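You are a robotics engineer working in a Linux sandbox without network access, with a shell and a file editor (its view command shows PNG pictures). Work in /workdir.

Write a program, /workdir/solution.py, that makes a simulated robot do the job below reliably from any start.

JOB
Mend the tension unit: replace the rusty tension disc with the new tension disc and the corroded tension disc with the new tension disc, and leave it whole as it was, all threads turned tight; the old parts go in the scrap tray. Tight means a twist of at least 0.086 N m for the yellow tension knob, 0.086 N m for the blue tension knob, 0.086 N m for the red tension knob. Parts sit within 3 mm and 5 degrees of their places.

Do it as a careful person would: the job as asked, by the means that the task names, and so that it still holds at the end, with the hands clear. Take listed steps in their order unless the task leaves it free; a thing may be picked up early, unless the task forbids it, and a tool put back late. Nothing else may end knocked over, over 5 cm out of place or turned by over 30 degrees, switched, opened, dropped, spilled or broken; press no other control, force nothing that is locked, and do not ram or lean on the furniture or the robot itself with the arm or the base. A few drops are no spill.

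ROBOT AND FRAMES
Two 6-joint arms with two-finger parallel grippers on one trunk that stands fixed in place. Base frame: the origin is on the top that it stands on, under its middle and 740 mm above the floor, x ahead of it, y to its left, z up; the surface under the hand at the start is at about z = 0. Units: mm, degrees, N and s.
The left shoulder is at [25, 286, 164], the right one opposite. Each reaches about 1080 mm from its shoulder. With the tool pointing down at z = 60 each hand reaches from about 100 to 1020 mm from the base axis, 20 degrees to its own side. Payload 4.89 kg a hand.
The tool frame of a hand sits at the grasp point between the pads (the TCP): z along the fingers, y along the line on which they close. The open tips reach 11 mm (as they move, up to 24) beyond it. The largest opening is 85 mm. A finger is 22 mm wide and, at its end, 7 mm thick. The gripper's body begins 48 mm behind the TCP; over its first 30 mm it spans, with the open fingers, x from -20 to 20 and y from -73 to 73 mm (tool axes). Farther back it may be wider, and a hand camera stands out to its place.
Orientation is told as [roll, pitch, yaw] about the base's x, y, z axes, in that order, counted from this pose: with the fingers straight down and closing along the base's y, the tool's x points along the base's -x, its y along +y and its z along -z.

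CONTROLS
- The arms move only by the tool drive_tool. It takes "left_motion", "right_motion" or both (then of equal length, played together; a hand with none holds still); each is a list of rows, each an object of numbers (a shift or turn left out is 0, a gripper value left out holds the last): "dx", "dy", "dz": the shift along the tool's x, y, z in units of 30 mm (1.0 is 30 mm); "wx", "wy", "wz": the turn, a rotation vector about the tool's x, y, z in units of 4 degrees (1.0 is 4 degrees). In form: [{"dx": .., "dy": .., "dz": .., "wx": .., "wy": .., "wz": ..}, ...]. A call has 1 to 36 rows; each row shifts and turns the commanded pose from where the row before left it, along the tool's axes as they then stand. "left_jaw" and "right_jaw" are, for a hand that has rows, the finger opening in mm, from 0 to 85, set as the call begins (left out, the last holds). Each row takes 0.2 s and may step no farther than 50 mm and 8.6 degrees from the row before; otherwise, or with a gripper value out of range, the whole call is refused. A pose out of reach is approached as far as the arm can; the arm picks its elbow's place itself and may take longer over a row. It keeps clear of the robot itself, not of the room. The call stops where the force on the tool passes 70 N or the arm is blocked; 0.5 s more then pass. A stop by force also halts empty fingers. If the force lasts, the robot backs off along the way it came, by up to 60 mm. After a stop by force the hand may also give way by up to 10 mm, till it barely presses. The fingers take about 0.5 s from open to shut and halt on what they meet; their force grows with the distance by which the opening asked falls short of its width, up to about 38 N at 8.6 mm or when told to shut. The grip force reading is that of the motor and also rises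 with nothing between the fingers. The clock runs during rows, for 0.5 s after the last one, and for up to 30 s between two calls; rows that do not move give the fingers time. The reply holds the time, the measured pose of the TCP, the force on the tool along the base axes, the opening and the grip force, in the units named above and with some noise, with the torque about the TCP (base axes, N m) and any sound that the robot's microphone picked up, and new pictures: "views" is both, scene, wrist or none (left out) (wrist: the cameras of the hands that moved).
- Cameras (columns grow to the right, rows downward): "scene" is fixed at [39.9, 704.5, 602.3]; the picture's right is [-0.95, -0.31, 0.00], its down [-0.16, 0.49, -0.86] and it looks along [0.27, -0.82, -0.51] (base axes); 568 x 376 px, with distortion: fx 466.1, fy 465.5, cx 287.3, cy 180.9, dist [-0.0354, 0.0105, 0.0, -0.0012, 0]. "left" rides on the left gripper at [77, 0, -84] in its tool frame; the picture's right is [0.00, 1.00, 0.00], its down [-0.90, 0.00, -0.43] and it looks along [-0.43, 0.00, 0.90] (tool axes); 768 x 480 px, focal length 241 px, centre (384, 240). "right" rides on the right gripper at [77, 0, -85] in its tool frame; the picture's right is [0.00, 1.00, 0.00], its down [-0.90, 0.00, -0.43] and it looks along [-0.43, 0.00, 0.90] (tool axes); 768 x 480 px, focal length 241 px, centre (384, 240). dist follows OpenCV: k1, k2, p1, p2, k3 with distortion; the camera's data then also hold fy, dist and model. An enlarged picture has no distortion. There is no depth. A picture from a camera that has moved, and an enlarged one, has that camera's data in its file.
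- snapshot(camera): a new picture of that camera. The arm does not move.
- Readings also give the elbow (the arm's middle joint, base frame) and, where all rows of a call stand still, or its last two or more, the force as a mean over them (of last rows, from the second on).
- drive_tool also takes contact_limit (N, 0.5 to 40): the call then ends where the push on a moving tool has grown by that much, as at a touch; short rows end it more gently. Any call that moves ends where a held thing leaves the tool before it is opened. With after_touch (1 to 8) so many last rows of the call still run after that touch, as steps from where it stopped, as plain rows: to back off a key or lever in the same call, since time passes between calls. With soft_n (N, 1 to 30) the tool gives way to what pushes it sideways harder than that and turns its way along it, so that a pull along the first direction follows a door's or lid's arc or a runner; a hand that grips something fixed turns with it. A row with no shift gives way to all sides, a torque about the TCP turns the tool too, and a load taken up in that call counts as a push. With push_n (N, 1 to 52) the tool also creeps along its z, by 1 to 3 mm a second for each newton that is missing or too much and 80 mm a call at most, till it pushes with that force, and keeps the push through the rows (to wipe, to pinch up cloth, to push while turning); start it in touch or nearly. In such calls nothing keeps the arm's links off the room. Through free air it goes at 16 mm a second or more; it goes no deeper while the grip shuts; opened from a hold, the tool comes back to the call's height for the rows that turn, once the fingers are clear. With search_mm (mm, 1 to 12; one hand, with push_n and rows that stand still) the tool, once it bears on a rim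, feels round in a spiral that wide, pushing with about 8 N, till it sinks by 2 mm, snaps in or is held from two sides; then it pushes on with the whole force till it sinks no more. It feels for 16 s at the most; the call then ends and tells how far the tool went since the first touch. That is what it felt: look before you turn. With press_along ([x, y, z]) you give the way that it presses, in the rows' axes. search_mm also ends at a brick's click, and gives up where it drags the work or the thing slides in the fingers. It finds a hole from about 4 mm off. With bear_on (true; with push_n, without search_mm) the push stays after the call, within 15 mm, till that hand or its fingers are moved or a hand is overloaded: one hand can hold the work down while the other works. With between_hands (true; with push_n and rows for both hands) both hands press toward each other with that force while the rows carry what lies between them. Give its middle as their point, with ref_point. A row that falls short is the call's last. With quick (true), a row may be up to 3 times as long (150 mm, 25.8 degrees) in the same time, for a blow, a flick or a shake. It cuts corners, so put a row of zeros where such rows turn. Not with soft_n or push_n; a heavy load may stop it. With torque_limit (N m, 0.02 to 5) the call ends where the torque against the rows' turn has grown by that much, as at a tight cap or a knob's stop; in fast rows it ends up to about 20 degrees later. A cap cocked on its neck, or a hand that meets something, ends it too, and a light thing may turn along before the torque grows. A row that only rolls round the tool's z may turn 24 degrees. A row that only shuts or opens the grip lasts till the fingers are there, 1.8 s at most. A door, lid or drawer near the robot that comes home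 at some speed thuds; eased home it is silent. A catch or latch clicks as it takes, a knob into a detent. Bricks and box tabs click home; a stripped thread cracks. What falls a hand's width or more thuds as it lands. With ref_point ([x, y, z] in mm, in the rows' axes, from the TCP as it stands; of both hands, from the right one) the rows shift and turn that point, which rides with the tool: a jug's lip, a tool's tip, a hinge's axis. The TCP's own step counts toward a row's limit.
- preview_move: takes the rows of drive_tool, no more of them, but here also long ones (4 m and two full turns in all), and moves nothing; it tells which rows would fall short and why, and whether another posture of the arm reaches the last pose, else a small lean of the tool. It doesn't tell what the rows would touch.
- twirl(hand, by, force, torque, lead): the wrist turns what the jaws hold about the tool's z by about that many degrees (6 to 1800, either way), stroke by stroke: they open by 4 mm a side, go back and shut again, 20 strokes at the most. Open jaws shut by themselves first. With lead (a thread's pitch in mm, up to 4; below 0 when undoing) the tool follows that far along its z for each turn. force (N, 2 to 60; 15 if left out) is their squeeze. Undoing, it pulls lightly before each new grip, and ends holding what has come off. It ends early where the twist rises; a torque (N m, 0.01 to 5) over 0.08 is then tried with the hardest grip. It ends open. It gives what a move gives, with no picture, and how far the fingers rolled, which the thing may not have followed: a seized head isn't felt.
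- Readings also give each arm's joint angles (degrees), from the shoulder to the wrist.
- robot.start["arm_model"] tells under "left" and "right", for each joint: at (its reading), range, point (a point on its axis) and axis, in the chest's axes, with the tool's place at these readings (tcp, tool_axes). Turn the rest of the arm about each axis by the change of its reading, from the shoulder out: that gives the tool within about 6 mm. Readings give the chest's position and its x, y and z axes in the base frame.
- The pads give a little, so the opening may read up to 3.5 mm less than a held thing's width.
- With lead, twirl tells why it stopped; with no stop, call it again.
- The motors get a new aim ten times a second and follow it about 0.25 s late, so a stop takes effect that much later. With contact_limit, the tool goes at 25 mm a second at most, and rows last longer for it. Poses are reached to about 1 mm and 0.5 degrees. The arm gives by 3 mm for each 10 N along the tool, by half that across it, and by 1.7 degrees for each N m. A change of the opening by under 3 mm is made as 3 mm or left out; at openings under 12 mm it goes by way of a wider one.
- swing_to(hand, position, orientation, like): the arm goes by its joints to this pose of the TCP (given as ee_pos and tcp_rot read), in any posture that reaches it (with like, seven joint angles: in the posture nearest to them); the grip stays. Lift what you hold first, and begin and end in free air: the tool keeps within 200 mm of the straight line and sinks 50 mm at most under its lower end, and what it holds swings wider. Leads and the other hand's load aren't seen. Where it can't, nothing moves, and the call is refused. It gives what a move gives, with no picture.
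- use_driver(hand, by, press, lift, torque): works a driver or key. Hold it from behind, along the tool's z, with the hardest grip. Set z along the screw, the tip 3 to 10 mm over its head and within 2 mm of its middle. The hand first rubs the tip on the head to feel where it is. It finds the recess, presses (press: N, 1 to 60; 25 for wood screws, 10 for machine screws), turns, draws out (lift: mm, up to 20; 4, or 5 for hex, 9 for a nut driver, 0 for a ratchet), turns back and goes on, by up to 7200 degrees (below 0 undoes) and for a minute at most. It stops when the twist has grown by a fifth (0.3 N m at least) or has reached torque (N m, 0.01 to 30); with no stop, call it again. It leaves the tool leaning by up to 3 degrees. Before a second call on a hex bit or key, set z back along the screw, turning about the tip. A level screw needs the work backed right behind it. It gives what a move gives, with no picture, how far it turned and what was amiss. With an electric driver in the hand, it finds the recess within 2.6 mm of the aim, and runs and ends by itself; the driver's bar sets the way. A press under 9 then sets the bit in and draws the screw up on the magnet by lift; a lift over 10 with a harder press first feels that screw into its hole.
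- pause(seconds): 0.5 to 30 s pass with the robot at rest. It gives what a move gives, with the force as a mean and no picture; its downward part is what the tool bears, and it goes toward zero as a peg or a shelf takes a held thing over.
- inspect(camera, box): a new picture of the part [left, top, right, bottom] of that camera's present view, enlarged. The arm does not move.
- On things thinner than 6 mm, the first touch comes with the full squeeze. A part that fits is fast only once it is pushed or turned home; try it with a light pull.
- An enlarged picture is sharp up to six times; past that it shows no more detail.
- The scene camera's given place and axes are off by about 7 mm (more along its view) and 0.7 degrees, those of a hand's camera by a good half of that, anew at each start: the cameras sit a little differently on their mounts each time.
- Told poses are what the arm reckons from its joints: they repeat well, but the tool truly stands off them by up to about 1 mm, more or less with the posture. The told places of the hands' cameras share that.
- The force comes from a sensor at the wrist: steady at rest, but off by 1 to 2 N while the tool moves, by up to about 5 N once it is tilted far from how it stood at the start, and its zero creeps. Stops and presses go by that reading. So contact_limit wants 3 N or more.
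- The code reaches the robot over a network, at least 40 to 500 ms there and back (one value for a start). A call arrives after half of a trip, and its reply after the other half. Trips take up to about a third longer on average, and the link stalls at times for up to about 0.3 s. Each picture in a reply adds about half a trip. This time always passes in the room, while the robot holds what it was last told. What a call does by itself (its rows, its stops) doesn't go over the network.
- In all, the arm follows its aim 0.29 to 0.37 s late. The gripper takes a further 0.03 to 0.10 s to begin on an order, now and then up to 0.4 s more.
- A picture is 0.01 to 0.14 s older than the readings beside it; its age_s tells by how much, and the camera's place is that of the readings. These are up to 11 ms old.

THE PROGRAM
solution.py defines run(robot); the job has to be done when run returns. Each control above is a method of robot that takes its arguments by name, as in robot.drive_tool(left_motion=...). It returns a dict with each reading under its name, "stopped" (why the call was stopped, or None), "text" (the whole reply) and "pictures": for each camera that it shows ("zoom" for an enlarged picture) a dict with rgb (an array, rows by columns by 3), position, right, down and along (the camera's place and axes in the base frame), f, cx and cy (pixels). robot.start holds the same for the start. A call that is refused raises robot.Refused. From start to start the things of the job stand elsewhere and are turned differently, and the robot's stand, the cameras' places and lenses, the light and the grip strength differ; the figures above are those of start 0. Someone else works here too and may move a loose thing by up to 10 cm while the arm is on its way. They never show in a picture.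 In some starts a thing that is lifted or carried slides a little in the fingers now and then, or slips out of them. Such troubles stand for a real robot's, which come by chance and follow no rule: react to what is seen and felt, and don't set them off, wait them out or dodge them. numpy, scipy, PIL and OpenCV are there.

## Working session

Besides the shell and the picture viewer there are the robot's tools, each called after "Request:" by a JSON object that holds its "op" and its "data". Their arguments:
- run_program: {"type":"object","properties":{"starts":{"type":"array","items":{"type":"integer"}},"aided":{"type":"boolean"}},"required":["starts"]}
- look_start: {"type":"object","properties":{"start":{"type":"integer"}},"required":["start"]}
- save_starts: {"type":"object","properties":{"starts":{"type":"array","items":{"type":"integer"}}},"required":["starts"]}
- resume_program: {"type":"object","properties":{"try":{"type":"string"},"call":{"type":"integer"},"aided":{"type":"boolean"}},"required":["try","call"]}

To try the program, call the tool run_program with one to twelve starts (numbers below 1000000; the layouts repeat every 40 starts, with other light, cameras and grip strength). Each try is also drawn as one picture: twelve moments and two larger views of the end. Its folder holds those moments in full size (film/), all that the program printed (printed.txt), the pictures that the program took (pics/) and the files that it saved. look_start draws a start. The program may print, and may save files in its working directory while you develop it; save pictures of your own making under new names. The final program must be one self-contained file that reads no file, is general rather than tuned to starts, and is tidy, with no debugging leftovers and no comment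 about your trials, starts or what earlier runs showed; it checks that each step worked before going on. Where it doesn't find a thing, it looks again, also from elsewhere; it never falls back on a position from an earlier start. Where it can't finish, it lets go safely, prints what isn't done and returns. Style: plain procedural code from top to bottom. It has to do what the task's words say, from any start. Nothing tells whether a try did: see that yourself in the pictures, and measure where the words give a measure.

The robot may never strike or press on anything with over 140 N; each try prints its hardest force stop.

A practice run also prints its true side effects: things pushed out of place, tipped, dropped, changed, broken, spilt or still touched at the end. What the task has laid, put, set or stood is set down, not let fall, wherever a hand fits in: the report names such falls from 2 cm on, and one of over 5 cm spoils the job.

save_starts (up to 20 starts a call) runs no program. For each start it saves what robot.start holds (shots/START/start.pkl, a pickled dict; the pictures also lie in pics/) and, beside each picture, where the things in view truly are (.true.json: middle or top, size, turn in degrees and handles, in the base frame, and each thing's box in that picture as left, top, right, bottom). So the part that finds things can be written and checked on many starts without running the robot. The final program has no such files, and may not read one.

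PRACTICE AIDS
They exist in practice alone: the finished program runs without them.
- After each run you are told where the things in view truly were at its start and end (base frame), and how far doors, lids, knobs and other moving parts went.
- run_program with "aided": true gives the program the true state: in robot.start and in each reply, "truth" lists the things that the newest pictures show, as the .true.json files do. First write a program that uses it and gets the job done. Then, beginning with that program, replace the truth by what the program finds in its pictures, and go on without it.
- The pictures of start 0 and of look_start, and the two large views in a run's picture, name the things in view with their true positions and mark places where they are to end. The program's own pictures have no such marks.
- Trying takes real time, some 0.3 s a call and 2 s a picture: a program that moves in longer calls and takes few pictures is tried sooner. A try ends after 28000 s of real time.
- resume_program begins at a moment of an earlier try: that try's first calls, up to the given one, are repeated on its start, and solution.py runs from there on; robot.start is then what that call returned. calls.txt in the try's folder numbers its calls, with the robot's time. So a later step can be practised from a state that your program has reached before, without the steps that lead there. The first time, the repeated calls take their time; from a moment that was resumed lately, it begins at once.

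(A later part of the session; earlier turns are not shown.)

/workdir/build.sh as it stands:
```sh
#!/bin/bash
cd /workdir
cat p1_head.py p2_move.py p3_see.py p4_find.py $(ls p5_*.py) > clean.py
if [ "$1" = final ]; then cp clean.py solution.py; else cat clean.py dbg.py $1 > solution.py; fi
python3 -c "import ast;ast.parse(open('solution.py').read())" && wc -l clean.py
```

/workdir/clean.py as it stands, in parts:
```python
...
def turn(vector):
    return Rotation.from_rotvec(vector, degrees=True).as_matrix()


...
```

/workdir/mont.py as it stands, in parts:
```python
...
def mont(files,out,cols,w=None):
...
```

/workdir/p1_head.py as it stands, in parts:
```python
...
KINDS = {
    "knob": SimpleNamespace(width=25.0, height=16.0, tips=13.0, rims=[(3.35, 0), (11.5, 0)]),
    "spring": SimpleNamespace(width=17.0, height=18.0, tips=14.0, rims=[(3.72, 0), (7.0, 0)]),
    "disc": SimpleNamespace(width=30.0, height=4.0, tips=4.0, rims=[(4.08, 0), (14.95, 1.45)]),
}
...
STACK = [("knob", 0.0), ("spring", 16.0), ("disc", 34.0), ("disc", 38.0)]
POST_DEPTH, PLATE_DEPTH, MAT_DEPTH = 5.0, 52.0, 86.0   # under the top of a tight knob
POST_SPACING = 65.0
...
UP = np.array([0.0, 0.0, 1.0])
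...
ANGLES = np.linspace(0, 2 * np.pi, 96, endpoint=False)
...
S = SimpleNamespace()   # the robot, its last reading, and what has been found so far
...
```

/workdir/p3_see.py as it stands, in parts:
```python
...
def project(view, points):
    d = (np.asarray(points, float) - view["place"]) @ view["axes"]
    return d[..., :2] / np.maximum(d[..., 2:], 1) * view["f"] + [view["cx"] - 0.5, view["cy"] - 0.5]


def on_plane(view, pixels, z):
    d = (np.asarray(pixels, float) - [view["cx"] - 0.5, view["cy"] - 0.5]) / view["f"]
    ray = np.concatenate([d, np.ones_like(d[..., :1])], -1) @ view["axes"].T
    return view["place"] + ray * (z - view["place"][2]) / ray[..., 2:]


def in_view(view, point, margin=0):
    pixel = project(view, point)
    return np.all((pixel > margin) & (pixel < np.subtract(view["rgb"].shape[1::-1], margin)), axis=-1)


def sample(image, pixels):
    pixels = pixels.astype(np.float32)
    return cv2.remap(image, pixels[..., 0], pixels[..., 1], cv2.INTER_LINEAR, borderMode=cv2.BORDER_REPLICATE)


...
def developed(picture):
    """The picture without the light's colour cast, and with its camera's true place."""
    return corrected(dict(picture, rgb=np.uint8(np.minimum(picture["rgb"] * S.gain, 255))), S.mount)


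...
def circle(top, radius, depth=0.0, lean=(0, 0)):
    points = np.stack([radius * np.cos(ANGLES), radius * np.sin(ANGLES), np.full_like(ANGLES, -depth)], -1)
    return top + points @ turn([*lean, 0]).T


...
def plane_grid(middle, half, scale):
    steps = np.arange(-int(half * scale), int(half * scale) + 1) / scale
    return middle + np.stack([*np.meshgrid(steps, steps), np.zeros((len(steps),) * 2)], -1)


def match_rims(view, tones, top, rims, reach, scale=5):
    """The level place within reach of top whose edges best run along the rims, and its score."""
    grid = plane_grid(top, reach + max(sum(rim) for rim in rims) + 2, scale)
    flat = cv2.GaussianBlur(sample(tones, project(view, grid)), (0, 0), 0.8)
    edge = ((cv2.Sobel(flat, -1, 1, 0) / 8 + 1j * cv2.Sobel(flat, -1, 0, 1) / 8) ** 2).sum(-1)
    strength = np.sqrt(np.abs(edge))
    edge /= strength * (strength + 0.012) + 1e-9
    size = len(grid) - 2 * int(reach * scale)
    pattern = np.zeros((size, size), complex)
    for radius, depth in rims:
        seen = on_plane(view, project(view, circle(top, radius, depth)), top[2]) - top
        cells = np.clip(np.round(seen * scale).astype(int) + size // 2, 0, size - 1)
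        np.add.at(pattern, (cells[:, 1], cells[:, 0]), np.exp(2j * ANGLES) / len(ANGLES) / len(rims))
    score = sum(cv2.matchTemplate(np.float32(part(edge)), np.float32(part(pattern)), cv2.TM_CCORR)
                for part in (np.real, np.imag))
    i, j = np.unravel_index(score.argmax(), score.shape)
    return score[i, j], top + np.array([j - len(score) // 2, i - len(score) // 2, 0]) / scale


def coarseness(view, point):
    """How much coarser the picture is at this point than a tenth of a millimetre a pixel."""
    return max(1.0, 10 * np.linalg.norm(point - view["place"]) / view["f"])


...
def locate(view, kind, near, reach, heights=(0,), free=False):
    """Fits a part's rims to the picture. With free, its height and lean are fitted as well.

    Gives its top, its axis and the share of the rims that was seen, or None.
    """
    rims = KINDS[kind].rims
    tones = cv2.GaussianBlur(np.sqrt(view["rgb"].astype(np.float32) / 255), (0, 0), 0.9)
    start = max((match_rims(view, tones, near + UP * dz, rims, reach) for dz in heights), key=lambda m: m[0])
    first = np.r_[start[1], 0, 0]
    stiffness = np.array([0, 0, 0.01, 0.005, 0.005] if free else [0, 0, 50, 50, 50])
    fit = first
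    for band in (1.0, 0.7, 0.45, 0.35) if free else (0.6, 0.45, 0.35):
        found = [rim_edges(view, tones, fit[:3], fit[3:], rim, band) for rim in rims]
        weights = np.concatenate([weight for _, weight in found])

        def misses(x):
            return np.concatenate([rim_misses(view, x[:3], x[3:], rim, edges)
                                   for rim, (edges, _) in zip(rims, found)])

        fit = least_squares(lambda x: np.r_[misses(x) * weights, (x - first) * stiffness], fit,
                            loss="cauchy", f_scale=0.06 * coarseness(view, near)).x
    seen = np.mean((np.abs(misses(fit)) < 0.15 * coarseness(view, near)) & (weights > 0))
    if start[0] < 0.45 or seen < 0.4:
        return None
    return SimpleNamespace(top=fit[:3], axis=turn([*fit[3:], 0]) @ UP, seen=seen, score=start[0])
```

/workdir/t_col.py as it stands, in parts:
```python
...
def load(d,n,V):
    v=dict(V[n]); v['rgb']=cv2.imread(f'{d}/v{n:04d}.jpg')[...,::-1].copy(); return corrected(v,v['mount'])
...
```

```bash
cd /workdir; for s in 2 6 10 11 20; do echo "=== $s"; tail -n 12 runs/019_start$s/log.txt | cut -c1-220; tail -n 4 runs/019_start$s/calls.txt | cut -c1-200; done
```

```text
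=== 2
> pick({name=tension disc, top=[320.9, 124.52, 61.35], offset=None, axis=None}) t=264.5
  . #162 t=277.7 [320.8, 124.5, 80.9] [0.4, -0.1, -0.1] F [-0.4, -0.9, 1.3] gap 29.6 
SOUND #165 ['heard: thud']
DROP tension disc 57 61 0
   -> [{'name': 'tension disc', 'centre': [378.0, 121.0, 11.0], 'size': [30.0, 30.0, 4.0], 'yaw': -90.0, 'tilt': 0, 'foot_top_z': [9.0, 13.0]}]
> pick({name=rusty tension disc, top=[320.9, 124.52, 57.35], offset=None, axis=None}) t=301.8
  . #185 t=314.3 [320.9, 124.3, 76.8] [0.2, -0.3, -0.1] F [-0.6, -0.5, 0.9] gap 29.6 
. #186 t=316.1 [320.7, 124.3, 125.7] [0.0, 0.0, -0.1] F [-0.7, -0.4, -0.3] gap 21.2 ght hand): the held thing left the tool; the commanded pose is now the
> withdraw() t=316.1
  . #187 t=321.9 [320.7, 124.1, 81.1] [-0.1, 0.1, -0.1] F [-0.2, -0.2, 1.3] gap 21.6 stopped in row 25 (right hand): 
! withdraw Slipped()
mount [-3.95 -1.9   1.78 -0.03  0.06 -0.15] real 516
184 312.5 s drive_tool
185 314.3 s drive_tool
186 316.1 s drive_tool
187 321.9 s drive_tool
=== 6
   -> [{'name': 'tension spring', 'centre': [328.0, 68.0, 17.0], 'size': [18.0, 18.0, 18.0], 'yaw': -91.0, 'tilt': 96, 'foot_top_z': [7.0, 27.0]}]
> pick({name=tension disc, top=[219.03, 75.51, 61.44], offset=None, axis=None}) t=258.7
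  . #170 t=269.5 [218.9, 75.2, 80.9] [0.1, 0.0, 0.3] F [0.8, -0.6, 0.4] gap 30.0 
DROP tension disc 14 82 0
   -> [{'name': 'tension disc', 'centre': [242.0, 95.0, 41.0], 'size': [30.0, 30.0, 4.0], 'yaw': -155.0, 'tilt': 0, 'foot_top_z': [39.0, 43.0]}]
> pick({name=rusty tension disc, top=[219.03, 75.51, 57.44], offset=None, axis=None}) t=291.1
  . #198 t=309.3 [219.0, 75.5, 78.8] [-0.2, -0.1, 0.2] F [-1.3, -2.6, 12.7] gap 28.8 
. #199 t=310.6 [218.8, 74.4, 103.4] [0.1, 0.4, 0.2] F [0.4, -0.5, -1.1] gap 21.1 ght hand): the held thing left the tool; the commanded pose is now the
> withdraw() t=310.6
  . #200 t=314.0 [218.6, 74.2, 81.4] [0.1, 0.4, 0.2] F [0.4, -0.4, 0.0] gap 21.1 stopped in row 13 (right hand): 
! withdraw Slipped()
mount [-1.7   2.97  5.38 -0.02 -0.18 -0.22] real 536
197 307.5 s drive_tool
198 309.3 s drive_tool
199 310.6 s drive_tool
200 314.0 s drive_tool
=== 10
   -> [{'name': 'yellow tension knob', 'centre': [332.0, 146.0, 17.0], 'size': [25.0, 25.0, 16.0], 'yaw': 121.0, 'tilt': 0, 'foot_top_z': [9.0, 25.0]}]
> pick({name=tension spring, top=[219.65, 124.74, 79.05], offset=None, axis=None}) t=202.7
  . #150 t=213.4 [219.9, 124.7, 89.0] [-0.1, -0.3, 0.2] F [0.0, 0.0, 0.9] gap 16.5 
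DROP tension spring 92 90 0
   -> [{'name': 'tension spring', 'centre': [284.0, 155.0, 18.0], 'size': [18.0, 18.0, 18.0], 'yaw': -112.0, 'tilt': 180, 'foot_top_z': [9.0, 27.0]}]
> pick({name=tension disc, top=[219.65, 124.74, 61.05], offset=None, axis=None}) t=232.9
  . #174 t=244.9 [220.1, 124.1, 81.0] [0.0, -0.3, 0.1] F [-0.6, 0.9, 0.6] gap 29.6 
. #175 t=246.3 [219.9, 123.7, 125.8] [0.0, -0.4, 0.1] F [0.0, 0.0, 0.0] gap 20.3 ght hand): the held thing left the tool; the commanded pose is now the
> withdraw() t=246.3
  . #176 t=251.5 [220.1, 124.1, 84.9] [0.0, -0.3, 0.1] F [-0.2, -0.1, 1.2] gap 20.3 stopped in row 23 (right hand): 
! withdraw Slipped()
mount [ 1.74  0.26 -1.9  -0.04  0.45  0.12] real 430
173 243.3 s drive_tool
174 244.9 s drive_tool
175 246.3 s drive_tool
176 251.5 s drive_tool
=== 11
> pick({name=tension disc, top=[219.8, -55.31, 60.84], offset=None, axis=None}) t=478.5
  . #317 t=490.9 [219.8, -55.5, 80.5] [0.3, 0.1, -0.1] F [-0.6, 0.3, 0.7] gap 29.6 
SOUND #320 ['heard: thud']
DROP tension disc 66 -55 0
   -> [{'name': 'tension disc', 'centre': [286.0, -46.0, 11.0], 'size': [30.0, 30.0, 4.0], 'yaw': -90.0, 'tilt': 0, 'foot_top_z': [9.0, 13.0]}]
> pick({name=corroded tension disc, top=[219.8, -55.31, 56.84], offset=None, axis=None}) t=512.0
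  . #340 t=523.6 [219.9, -55.5, 78.2] [0.0, -0.1, 0.0] F [-1.6, -0.5, 6.0] gap 28.9 
. #341 t=524.7 [219.5, -55.6, 99.4] [0.1, -0.1, 0.0] F [-0.2, -0.3, -0.7] gap 19.6 ght hand): the held thing left the tool; the commanded pose is now the
> withdraw() t=524.7
  . #342 t=527.7 [219.7, -55.7, 80.8] [0.0, -0.1, 0.0] F [-0.9, -0.4, 0.7] gap 19.6 stopped in row 12 (right hand): 
! withdraw Slipped()
mount [ 3.87 -0.44  4.68  0.08  0.22  0.24] real 891
339 521.9 s drive_tool
340 523.6 s drive_tool
341 524.7 s drive_tool
342 527.7 s drive_tool
=== 20
   -> [{'name': 'tension spring', 'centre': [373.0, -161.0, 18.0], 'size': [18.0, 18.0, 18.0], 'yaw': -90.0, 'tilt': 0, 'foot_top_z': [9.0, 27.0]}]
> pick({name=tension disc, top=[270.75, -154.78, 61.04], offset=None, axis=None}) t=452.9
  . #327 t=467.6 [270.5, -154.7, 80.4] [0.3, 0.1, 0.4] F [1.7, -1.1, 0.5] gap 30.1 
DROP tension disc 49 -73 0
   -> [{'name': 'tension disc', 'centre': [365.0, -151.0, 11.0], 'size': [30.0, 30.0, 4.0], 'yaw': -7.0, 'tilt': 180, 'foot_top_z': [9.0, 13.0]}]
> pick({name=corroded tension disc, top=[270.75, -154.78, 57.04], offset=None, axis=None}) t=486.9
  . #352 t=499.2 [270.8, -154.7, 78.6] [0.0, 0.0, 0.2] F [0.1, -3.0, 9.7] gap 28.8 
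. #353 t=500.6 [270.7, -154.8, 115.9] [0.3, 0.0, 0.2] F [1.1, -0.6, 0.0] gap 20.3 ght hand): the held thing left the tool; the commanded pose is now the
> withdraw() t=500.6
  . #354 t=505.2 [270.8, -154.5, 80.9] [0.3, 0.0, 0.2] F [0.6, -0.3, 1.0] gap 20.3 stopped in row 20 (right hand): 
! withdraw Slipped()
mount [ 0.48  1.02 -4.97 -0.07  0.38 -0.18] real 872
351 497.7 s drive_tool
352 499.2 s drive_tool
353 500.6 s drive_tool
354 505.2 s drive_tool
```

```bash
cd /workdir; cat mont.py; cat t_col.py | head -30; python3 - <<'E'
import pickle
for s in (1,):
    c=pickle.load(open(f'runs/019_start{s}/cases.pkl','rb'))
    for k in c: print(k['name'],k['before'],k['after'],k['hover'])
E
```

```text
import sys,cv2,numpy as np
def mont(files,out,cols,w=None):
    ims=[cv2.imread(f) if isinstance(f,str) else f for f in files]
    if w: ims=[cv2.resize(i,(w,int(i.shape[0]*w/i.shape[1])),interpolation=cv2.INTER_AREA if w<i.shape[1] else cv2.INTER_CUBIC) for i in ims]
    H=max(i.shape[0] for i in ims);W=max(i.shape[1] for i in ims)
    rows=(len(ims)+cols-1)//cols
    o=np.zeros((rows*H,cols*W,3),np.uint8)
    for k,i in enumerate(ims):
        o[k//cols*H:k//cols*H+i.shape[0],k%cols*W:k%cols*W+i.shape[1]]=i
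    cv2.imwrite(out,o)
if __name__=='__main__':
    mont(sys.argv[4:],sys.argv[1],int(sys.argv[2]),int(sys.argv[3]) or None)
import pickle,re,glob,numpy as np,cv2
exec(open('clean.py').read())
def load(d,n,V):
    v=dict(V[n]); v['rgb']=cv2.imread(f'{d}/v{n:04d}.jpg')[...,::-1].copy(); return corrected(v,v['mount'])
def hsv(c): return cv2.cvtColor(np.float32(c).reshape(1,-1,3)/255,cv2.COLOR_RGB2HSV)[0]
for d in sorted(glob.glob('runs/016_*'))+['runs/012_start5']:
    V=pickle.load(open(d+'/views.pkl','rb')); L=open(d+'/log.txt').read()
    M=re.findall(r'disc_state\(view#(\d+), (\[.*?\])\)',L)[:6]
    if not M: continue
    v0=load(d,min(V),V); mat=np.median(v0['rgb'][mat_region(v0)&is_colour(v0['rgb'],'green')],axis=0)
    g=np.array([62,118,88])/mat; g/=g[1]
    o=[]
    for n,t in M[1::2]:
        v=load(d,int(n),V); top=np.array(eval(t))
        edge=circle(top,14.8,1.6); toward=(v['place']-top)[:2]
        edge=edge[(edge-top)[:,:2]@toward>0.6*14.6*np.linalg.norm(toward)]
        c=sample(v['rgb'],project(v,edge)[None])[0]
        c=np.median(c,axis=0); a=hsv(c)[0]; b=hsv(c*g)[0]
        o.append('%3d %.2f|%3d %.2f %.2f'%(a[0],a[1],b[0],b[1],b[2]))
    print(d[9:].ljust(8),mat,'  '.join(o))
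yellow tension knob [68, 70, 72, 74] [131, 133, 135, 137] [140, 142, 144]
tension spring [131, 133, 135, 137] [154, 156, 158, 160] [163, 165, 167]
tension disc [154, 156, 158, 160] [178, 180, 182, 184] [187, 189, 191]
rusty tension disc [178, 180, 182, 184] [200, 202, 204, 206] [209, 211, 213]
red tension knob [200, 202, 204, 206] [262, 264, 266, 268] [271, 273, 275]
tension spring [262, 264, 266, 268] [285, 287, 289, 291] [294, 296, 298]
tension disc [285, 287, 289, 291] [309, 311, 313, 315] [318, 320, 322]
corroded tension disc [309, 311, 313, 315] [331, 333, 335, 337] [340, 342, 344]
```

```bash
cd /workdir; d=runs/019_start1; python3 mont.py v/a.png 2 768 $d/v0331.jpg $d/v0333.jpg $d/v0335.jpg $d/v0337.jpg
```

```text
(no output)
```

View /workdir/v/a.png

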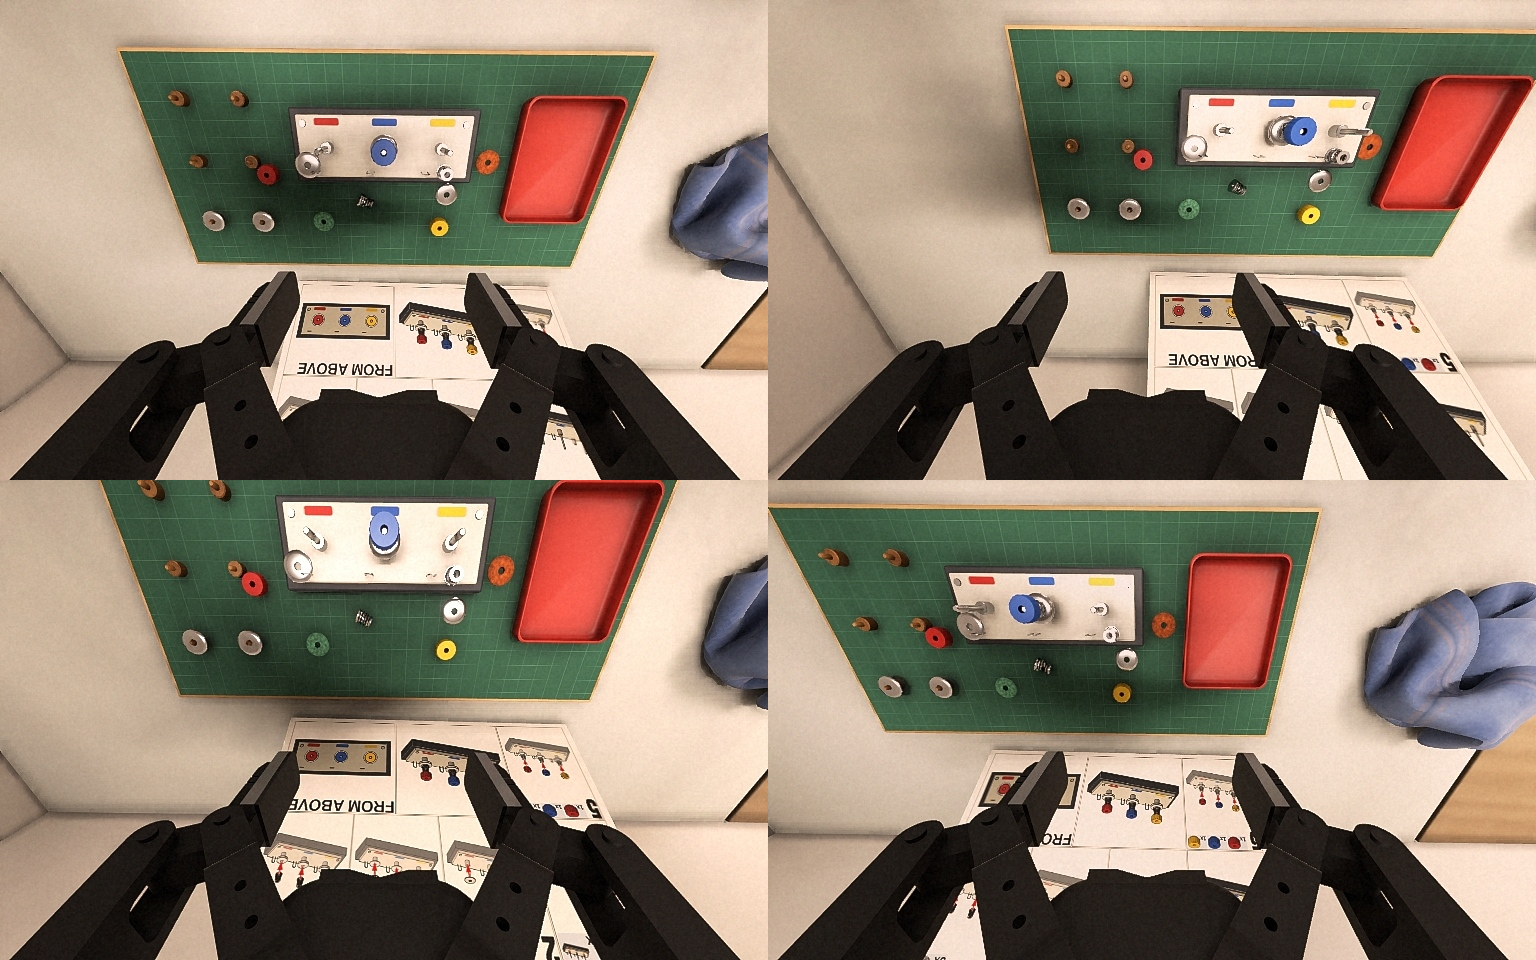

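```bash
cd /workdir; python3 - <<'E'
import pickle,cv2
from mont import mont
fs=[]
for s in (1,2,6,10,11,20):
    c=pickle.load(open(f'runs/019_start{s}/cases.pkl','rb'))
    for k in c:
        if k['kind']=='spring' and k['hover']:
            for n in k['hover']:
                im=cv2.imread(f'runs/019_start{s}/v{n:04d}.jpg')
                h,w=im.shape[:2]
                im=im[h//2-170:h//2+170,w//2-170:w//2+170].copy()
                cv2.putText(im,f"{s} t{k['truth'][0]['tilt']} z{k['truth'][0]['centre'][2]:.0f}",(5,20),0,0.7,(0,0,255),2)
                fs.append(im)
print(h,w)
mont(fs,'v/a.png',6,250)
E
```

```text
480 768
```

View /workdir/v/a.png

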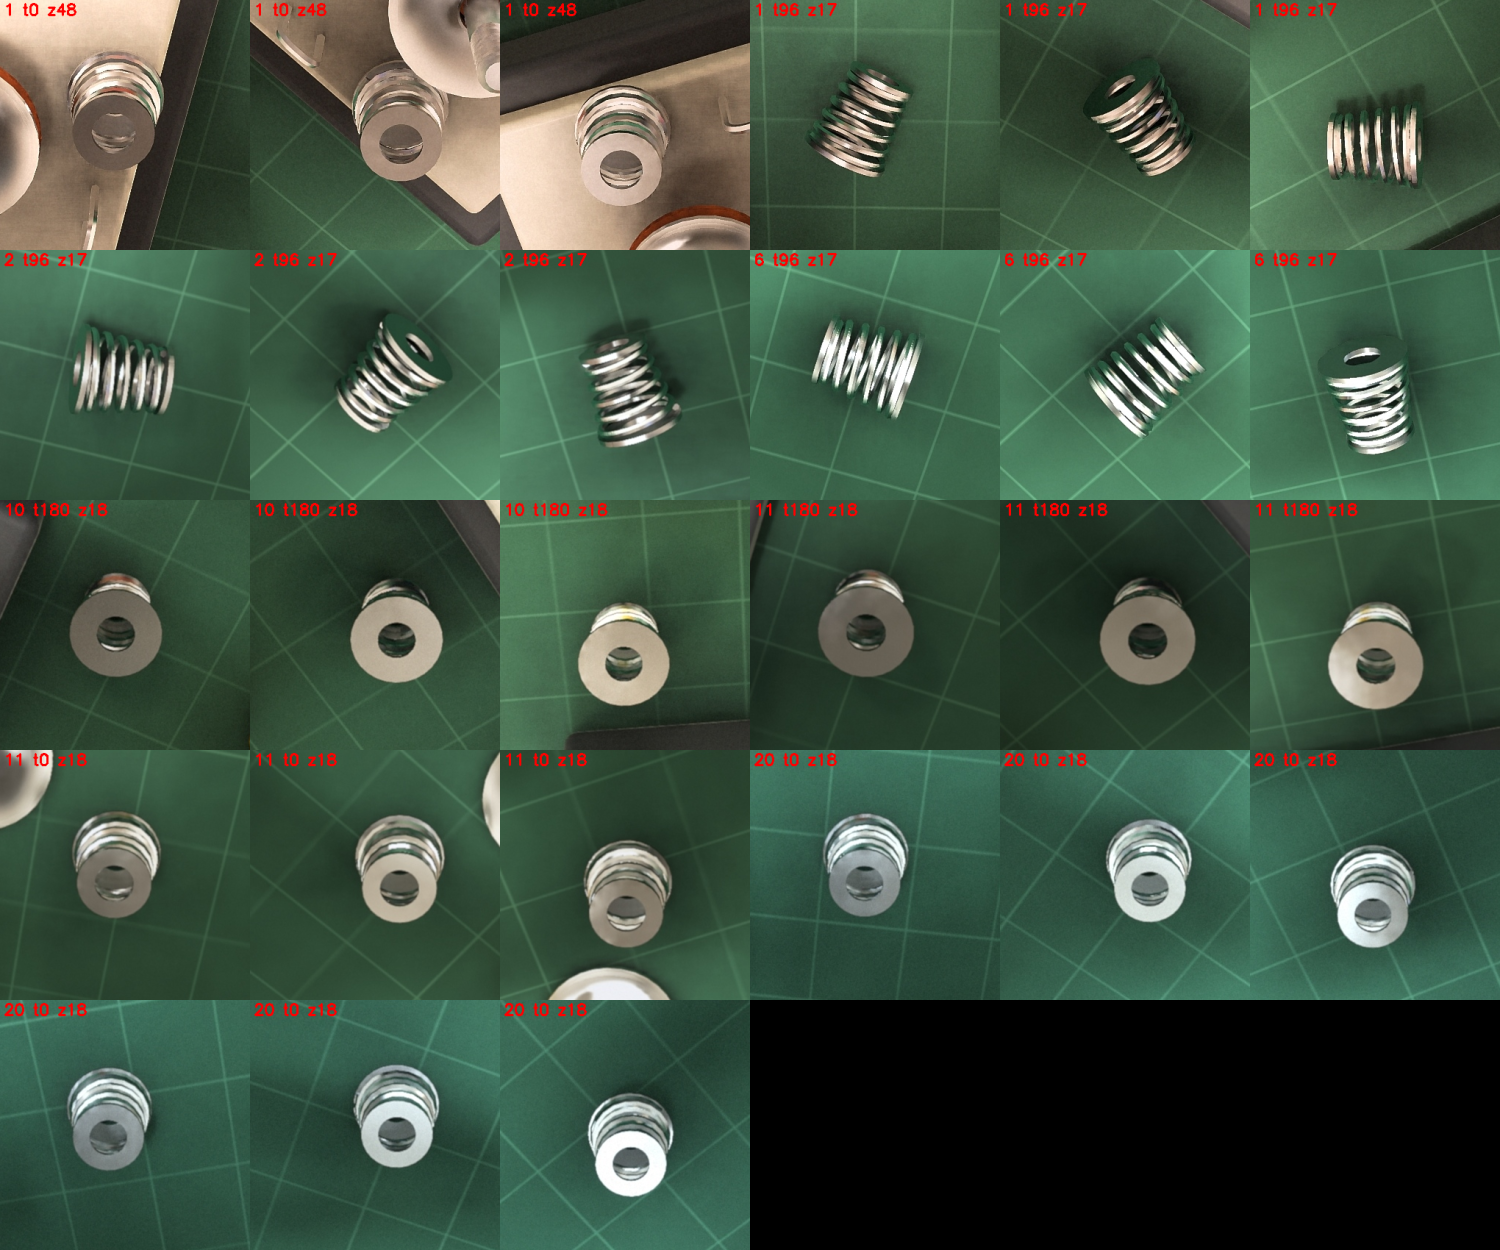

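```bash
cd /workdir; mkdir -p old; cp p*.py old/; python3 - <<'E'
s=open('p3_see.py').read()
a=s.index('def match_rims'); b=s.index('def coarseness')
new='''def tones_of(view):
    return cv2.GaussianBlur(np.sqrt(view["rgb"].astype(np.float32) / 255), (0, 0), 0.9)


def edge_field(view, grid):
    """The edges on a level grid, each as a complex number of twice its direction."""
    flat = cv2.GaussianBlur(sample(tones_of(view), project(view, grid)), (0, 0), 0.8)
    edge = ((cv2.Sobel(flat, -1, 1, 0) / 8 + 1j * cv2.Sobel(flat, -1, 0, 1) / 8) ** 2).sum(-1)
    strength = np.sqrt(np.abs(edge))
    return edge / (strength * (strength + 0.012) + 1e-9) * in_view(view, grid, 2)


def rim_scores(view, top, rims, reach, scale=5):
    """The level places within reach of top, and for each how well the edges run along the rims."""
    edge = edge_field(view, plane_grid(top, reach + max(sum(rim) for rim in rims) + 2, scale))
    size = len(edge) - 2 * int(reach * scale)
    pattern = np.zeros((size, size), complex)
    for radius, depth in rims:
        seen = on_plane(view, project(view, circle(top, radius, depth)), top[2]) - top
        cells = np.clip(np.round(seen * scale).astype(int) + size // 2, 0, size - 1)
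        np.add.at(pattern, (cells[:, 1], cells[:, 0]), np.exp(2j * ANGLES) / len(ANGLES) / len(rims))
    scores = sum(cv2.matchTemplate(np.float32(part(edge)), np.float32(part(pattern)), cv2.TM_CCORR)
                 for part in (np.real, np.imag))
    return plane_grid(top, reach, scale), scores


def coil_scores(view, middle, reach, scale=5):
    """The level places within reach, and for each how much it is striped like a spring on its side."""
    grid = plane_grid(middle, reach, scale)
    return grid, np.abs(ndimage.gaussian_filter(edge_field(view, grid), 5 * scale, mode="constant"))


def peaks(grid, scores, least):
    """The places that score better than all around them, each after its score."""
    best = (scores == ndimage.maximum_filter(scores, 21)) & (scores > least)
    return list(zip(scores[best], grid[best]))


'''
s=s[:a]+new+s[b:]
s=s.replace('''    tones = cv2.GaussianBlur(np.sqrt(view["rgb"].astype(np.float32) / 255), (0, 0), 0.9)
    start = max((match_rims(view, tones, near + UP * dz, rims, reach) for dz in heights), key=lambda m: m[0])
    first = np.r_[start[1], 0, 0]
''','''    starts = [peak for dz in heights for peak in peaks(*rim_scores(view, near + UP * dz, rims, reach), 0.45)]
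    if not starts:
        return None
    score, top = max(starts, key=lambda peak: peak[0])
    tones, first = tones_of(view), np.r_[top, 0, 0]
''')
s=s.replace('''    if start[0] < 0.45 or seen < 0.4:
        return None
    return SimpleNamespace(top=fit[:3], axis=turn([*fit[3:], 0]) @ UP, seen=seen, score=start[0])
''','''    if seen < 0.4:
        return None
    return SimpleNamespace(top=fit[:3], axis=turn([*fit[3:], 0]) @ UP, seen=seen, score=score)


def locate_lying(view, near, reach):
    """A spring on its side: its middle and the direction from its wide to its narrow end, or None."""
    stripes = peaks(*coil_scores(view, near, reach + 10), 0.3)
    if not stripes:
        return None
    score, middle = max(stripes, key=lambda peak: peak[0])
    grid = plane_grid(middle, 16, 5)
    edge = edge_field(view, grid) * (np.linalg.norm(grid - middle, axis=-1) < 15)
    twice = np.angle((edge * np.abs(edge) ** 2).sum())
    weight = np.maximum((edge * np.exp(-1j * twice)).real - 0.5, 0)
    middle, axes = np.average(grid, axis=(0, 1), weights=weight), turn(UP * np.degrees(twice / 2))
    along, across, _ = np.moveaxis((grid - middle) @ axes, -1, 0)
    taper = np.average(along * (across ** 2 - np.average(across ** 2, weights=weight)), weights=weight)
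    return SimpleNamespace(top=middle, axis=-np.sign(taper) * axes[:, 0], score=score, taper=taper)
''')
open('p3_see.py','w').write(s)
s=open('p1_head.py').read()
s=s.replace('''    "disc": Simple''','''    "upturned spring": SimpleNamespace(width=18.0, height=18.0, tips=12.0, rims=[(3.72, 0), (9.0, 0)]),
    "disc": Simple''')
s=s.replace("5.0, 52.0, 86.0","5.0, 56.0, 86.0")
open('p1_head.py','w').write(s)
E
./build.sh
cat > t_rec.py <<'E'
import pickle,re,glob,numpy as np,cv2,sys
exec(open('clean.py').read())
def load(d,n,V):
    v=dict(V[n]); v['rgb']=cv2.imread(f'{d}/v{n:04d}.jpg')[...,::-1].copy(); S.gain=v['gain']; S.mount=v['mount']; return developed(v)
if __name__=='__main__':
  for d in sorted(glob.glob('runs/019_*')):
    V=pickle.load(open(d+'/views.pkl','rb'))
    for c in pickle.load(open(d+'/cases.pkl','rb')):
        if not c['hover']: continue
        t=c['truth'][0]; cen=np.array(t['centre']); top=cen+UP*KINDS[c['kind']].height/2
        o=[]
        for n in c['hover']:
            v=load(d,n,V)
            if c['kind']=='spring':
                r=[locate(v,k,top+[2,1,0],10,heights=(-6,-3,0,3,6),free=True) for k in('spring','upturned spring')]
                l=locate_lying(v,cen+[2,1,0],10)
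                o.append(' '.join('-' if x is None else '%.2f/%.2f/%+.1f'%(x.score,x.seen,x.top[2]-top[2]) for x in r)+(' L-' if not l else ' L%.2f(%+.1f,%+.1f)a%d t%.0f'%(l.score,*(l.top-cen)[:2],np.degrees(np.arctan2(l.axis[1],l.axis[0])),abs(l.taper))))
            else:
                x=locate(v,c['kind'],top+[2,1,0],10,heights=(-6,-3,0,3,6),free=True)
                o.append('-' if x is None else '%.2f/%.2f/%+.1f/%d'%(x.score,x.seen,x.top[2]-top[2],np.degrees(np.arccos(x.axis[2]))))
        print(d[14:],c['name'][:14].ljust(14),'t%d z%d'%(t['tilt'],cen[2]),' | '.join(o))
E
time python3 t_rec.py
```

```text
896 clean.py
1 yellow tension t0 z17 0.90/0.84/+1.0/0 | 0.87/0.83/+1.1/1 | 0.91/0.85/+1.0/0
1 tension spring t0 z48 0.60/0.69/+1.1 - L- | 0.79/0.84/+1.3 0.47/0.62/+0.3 L- | 0.86/0.94/+1.1 0.53/0.68/+1.9 L0.38(+10.5,+1.1)a175 t63
1 tension disc   t0 z11 0.81/0.73/+1.0/0 | 0.84/0.75/+1.4/0 | 0.83/0.71/-1.4/5
1 rusty tension  t0 z11 0.83/0.57/+1.9/1 | 0.84/0.58/+1.6/0 | 0.85/0.55/+1.2/0
1 red tension kn t0 z17 0.89/0.87/+1.0/0 | 0.88/0.91/+0.7/1 | 0.93/0.92/+1.1/0
1 tension spring t96 z17 - - L0.45(-0.1,-1.8)a66 t12 | - - L0.43(+1.4,+1.0)a67 t8 | - - L0.50(+0.2,-0.2)a62 t21
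1 tension disc   t0 z41 0.68/0.77/+1.0/0 | 0.73/0.72/+1.4/0 | 0.81/0.91/+0.9/0
1 corroded tensi t180 z11 0.86/0.57/+1.3/0 | 0.85/0.59/+1.3/0 | 0.85/0.56/+1.3/0
10 yellow tension t0 z17 0.81/0.74/+0.4/1 | 0.84/0.64/+10.3/6 | 0.87/0.75/+1.0/3
10 tension spring t180 z18 - 0.81/0.81/+1.0 L- | 0.47/0.57/-1.5 0.93/0.99/+1.2 L- | - 0.86/0.92/+1.1 L-
11 yellow tension t0 z17 0.82/0.57/+12.2/8 | 0.86/0.59/+5.2/1 | 0.88/0.69/+1.6/2
11 tension spring t180 z18 - 0.80/0.77/+1.0 L- | 0.46/0.50/-2.7 0.91/0.99/+1.6 L- | - 0.87/0.93/+1.5 L-
11 tension disc   t0 z11 0.83/0.74/+1.7/0 | 0.85/0.70/+2.2/0 | 0.85/0.49/-3.8/5
11 rusty tension  t0 z41 0.77/0.54/+0.5/1 | 0.78/0.53/+1.0/1 | 0.81/0.54/+0.5/1
11 red tension kn t0 z47 0.76/0.70/+5.1/4 | 0.69/0.68/+5.0/4 | 0.81/0.68/+0.9/2
11 tension spring t0 z18 0.64/0.69/+2.0 - L- | 0.90/0.95/+1.5 0.55/0.61/-2.4 L- | 0.68/0.66/+1.7 0.48/0.60/-3.1 L-
11 tension disc   t0 z11 0.75/0.81/+1.2/0 | 0.87/0.66/+1.7/1 | 0.85/0.61/-1.6/3
2 yellow tension t0 z17 0.90/0.86/+1.1/1 | 0.89/0.76/+1.4/1 | 0.91/0.86/+1.5/1
2 tension spring t96 z17 - - L0.50(+1.1,-1.7)a9 t17 | - - L0.46(+1.4,-0.1)a2 t11 | - - L0.42(-1.7,-0.6)a5 t34
2 tension disc   t0 z11 0.80/0.84/+2.2/1 | 0.83/0.69/+1.2/0 | 0.81/0.69/+2.4/1
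20 yellow tension t0 z17 0.83/0.64/+2.5/3 | 0.84/0.58/+8.7/5 | 0.89/0.74/+1.4/1
20 tension spring t0 z18 0.74/0.77/+1.4 0.57/0.59/+0.3 L- | 0.90/0.93/+2.0 0.54/0.65/+0.5 L- | 0.86/0.81/+1.9 0.52/0.67/-2.3 L-
20 tension disc   t0 z11 0.79/0.72/+2.1/0 | 0.88/0.76/+2.4/0 | 0.89/0.73/+2.2/1
20 rusty tension  t0 z11 0.82/0.70/+1.9/0 | 0.83/0.66/+1.5/0 | 0.81/0.63/+2.3/1
20 red tension kn t0 z47 0.81/0.80/+0.2/1 | 0.81/0.82/+0.8/1 | 0.84/0.89/+1.3/1
20 tension spring t0 z18 0.81/0.90/+1.4 0.52/0.65/+0.1 L- | 0.92/0.97/+1.7 0.56/0.73/-1.6 L- | 0.92/1.00/+2.6 0.55/0.68/-3.4 L-
20 tension disc   t180 z11 0.81/0.67/+1.4/0 | 0.87/0.69/+2.6/0 | 0.89/0.55/+1.6/2
6 yellow tension t0 z47 0.85/0.86/+1.1/0 | 0.85/0.85/+0.7/0 | 0.87/0.92/+1.2/0
6 tension spring t96 z17 - - L0.48(-0.1,-0.8)a-179 t15 | - - L0.47(+0.3,+0.5)a178 t12 | - - L0.36(-2.8,+0.5)a-178 t29
6 tension disc   t0 z41 0.68/0.62/+2.1/0 | 0.65/0.65/+1.7/0 | 0.63/0.60/+1.1/0
real	0m19.524s
user	0m19.016s
sys	0m0.426s
```

```bash
cd /workdir; python3 - <<'E'
import pickle,glob
f=sorted(glob.glob('shots/*/start.pkl'))[0]
s=pickle.load(open(f,'rb'))
m=s['arm_model']['right']
for j in (m['joints'] if 'joints' in m else m): print(j if not isinstance(j,dict) else {k:j[k] for k in('at','range')})
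import json
t=json.load(open(sorted(glob.glob('shots/*/pics/*scene*.true.json')+glob.glob('shots/*/*scene*.true.json')+glob.glob('pics/*scene*.true.json'))[0]))
for x in (t if isinstance(t,list) else t.get('things',t)): print({k:v for k,v in x.items() if k in('name','centre','size','yaw','top','foot_top_z')})
E
grep -h "look_in_hand() =" runs/016_start7/log.txt | cut -c1-150 | head -20
```

```text
at
range
point
axis
slides
tcp
tool_axes
{'name': 'tension disc', 'centre': [320.0, -160.0, 23.0], 'size': [30.0, 30.0, 4.0], 'yaw': -90.0, 'foot_top_z': [21.0, 25.0]}
{'name': 'tension disc', 'centre': [220.0, 75.0, 59.0], 'size': [30.0, 30.0, 4.0], 'yaw': -90.0, 'foot_top_z': [57.0, 61.0]}
{'name': 'tension spring', 'centre': [220.0, 75.0, 70.0], 'size': [18.0, 18.0, 18.0], 'yaw': -90.0, 'foot_top_z': [61.0, 79.0]}
{'name': 'tension disc', 'centre': [220.0, 10.0, 59.0], 'size': [30.0, 30.0, 4.0], 'yaw': -90.0, 'foot_top_z': [57.0, 61.0]}
{'name': 'tension spring', 'centre': [220.0, 10.0, 70.0], 'size': [18.0, 18.0, 18.0], 'yaw': -90.0, 'foot_top_z': [61.0, 79.0]}
{'name': 'tension disc', 'centre': [320.0, -230.0, 23.0], 'size': [30.0, 30.0, 4.0], 'yaw': -90.0, 'foot_top_z': [21.0, 25.0]}
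{'name': 'tension disc', 'centre': [220.0, -55.0, 59.0], 'size': [30.0, 30.0, 4.0], 'yaw': -90.0, 'foot_top_z': [57.0, 61.0]}
{'name': 'tension spring', 'centre': [220.0, -55.0, 70.0], 'size': [18.0, 18.0, 18.0], 'yaw': -90.0, 'foot_top_z': [61.0, 79.0]}
{'name': 'yellow tension knob', 'centre': [220.0, 75.0, 87.0], 'size': [25.0, 25.0, 16.0], 'yaw': -90.0, 'foot_top_z': [79.0, 95.0]}
{'name': 'blue tension knob', 'centre': [220.0, 10.0, 87.0], 'size': [25.0, 25.0, 16.0], 'yaw': -90.0, 'foot_top_z': [79.0, 95.0]}
{'name': 'red tension knob', 'centre': [220.0, -55.0, 87.0], 'size': [25.0, 25.0, 16.0], 'yaw': -90.0, 'foot_top_z': [79.0, 95.0]}
{'name': 'rusty tension disc', 'centre': [220.0, 75.0, 55.0], 'size': [30.0, 30.0, 4.0], 'yaw': -90.0, 'foot_top_z': [53.0, 57.0]}
{'name': 'tray', 'top': [240.0, 225.0, 13.0], 'size': [144.0, 104.0], 'yaw': 0.0}
{'name': 'tension unit leaflet', 'centre': [536.0, 122.0, 133.0], 'size': [420.0, 193.0, 265.0], 'yaw': -94.0, 'foot_top_z': [0.0, 265.0]}
{'name': 'scrap tray', 'centre': [240.0, 225.0, 20.0], 'size': [150.0, 110.0, 22.0], 'yaw': 0.0, 'foot_top_z': [9.0, 31.0]}
{'name': 'repair board', 'centre': [260.0, 10.0, 15.0], 'size': [600.0, 280.0, 30.0], 'yaw': -90.0, 'foot_top_z': [0.0, 30.0]}
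      look_in_hand() = {top=[383.67, 9.42, 55.62], axis=[0.0, -0.0, 1.0], seen=0.974, score=0.866}
      look_in_hand() = {top=[381.34, 67.41, 57.26], axis=[-0.0, -0.0, 1.0], seen=0.958, score=0.849}
      look_in_hand() = {top=[381.18, -48.59, 47.61], axis=[-0.01, -0.01, 1.0], seen=0.911, score=0.876}
      look_in_hand() = {top=[257.96, 224.71, 47.73], axis=[0.0, -0.0, 1.0], seen=0.625, score=0.605}
    look_in_hand() = {top=[269.73, 74.8, 114.94], axis=[-0.01, 0.0, 1.0], seen=0.823, score=0.853}
    look_in_hand() = {top=[269.4, 74.79, 114.2], axis=[-0.01, -0.0, 1.0], seen=0.839, score=0.851}
    look_in_hand() = {top=[268.91, 74.81, 124.95], axis=[0.0, 0.0, 1.0], seen=0.896, score=0.681}
    look_in_hand() = {top=[269.45, 74.8, 124.51], axis=[0.0, -0.0, 1.0], seen=0.964, score=0.845}
      look_in_hand() = {top=[383.39, 9.43, 56.17], axis=[0.0, 0.0, 1.0], seen=0.969, score=0.873}
      look_in_hand() = {top=[380.56, 67.49, 56.96], axis=[0.0, 0.0, 1.0], seen=0.953, score=0.854}
      look_in_hand() = {top=[381.02, -48.61, 46.97], axis=[-0.01, -0.01, 1.0], seen=0.901, score=0.872}
      look_in_hand() = {top=[316.96, 224.34, 47.22], axis=[0.01, 0.01, 1.0], seen=0.672, score=0.656}
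    look_in_hand() = {top=[270.39, -55.31, 115.1], axis=[-0.01, 0.0, 1.0], seen=0.828, score=0.827}
    look_in_hand() = {top=[269.85, -55.31, 114.29], axis=[-0.0, 0.0, 1.0], seen=0.854, score=0.855}
    look_in_hand() = {top=[269.88, -55.33, 125.48], axis=[0.0, -0.0, 1.0], seen=0.891, score=0.670}
    look_in_hand() = {top=[270.18, -55.3, 124.07], axis=[0.0, 0.0, 1.0], seen=0.974, score=0.866}
```

```bash
cd /workdir; python3 - <<'E'
import pickle,glob
f=sorted(glob.glob('shots/*/start.pkl'))[0]
s=pickle.load(open(f,'rb'))
m=s['arm_model']['right']
print(m['range'])
E
python3 - <<'E'
import pickle,cv2
from mont import mont
fs=[]
for s in (1,6,11,20):
    c=pickle.load(open(f'runs/019_start{s}/cases.pkl','rb'))
    for k in c:
        if k['kind']!='spring' and k['hover'] and k['truth'][0]['centre'][2]>35:
            for n in k['hover'][::2]:
                fs.append(cv2.imread(f'runs/019_start{s}/v{n:04d}.jpg'))
mont(fs,'v/a.png',4,384)
E
```

```text
[[-170.0, 170.0], [-95.0, 112.0], [0.0, 0.0], [2.0, 164.0], [-66.0, 273.0], [-170.0, 170.0], [-175.0, 175.0]]
```

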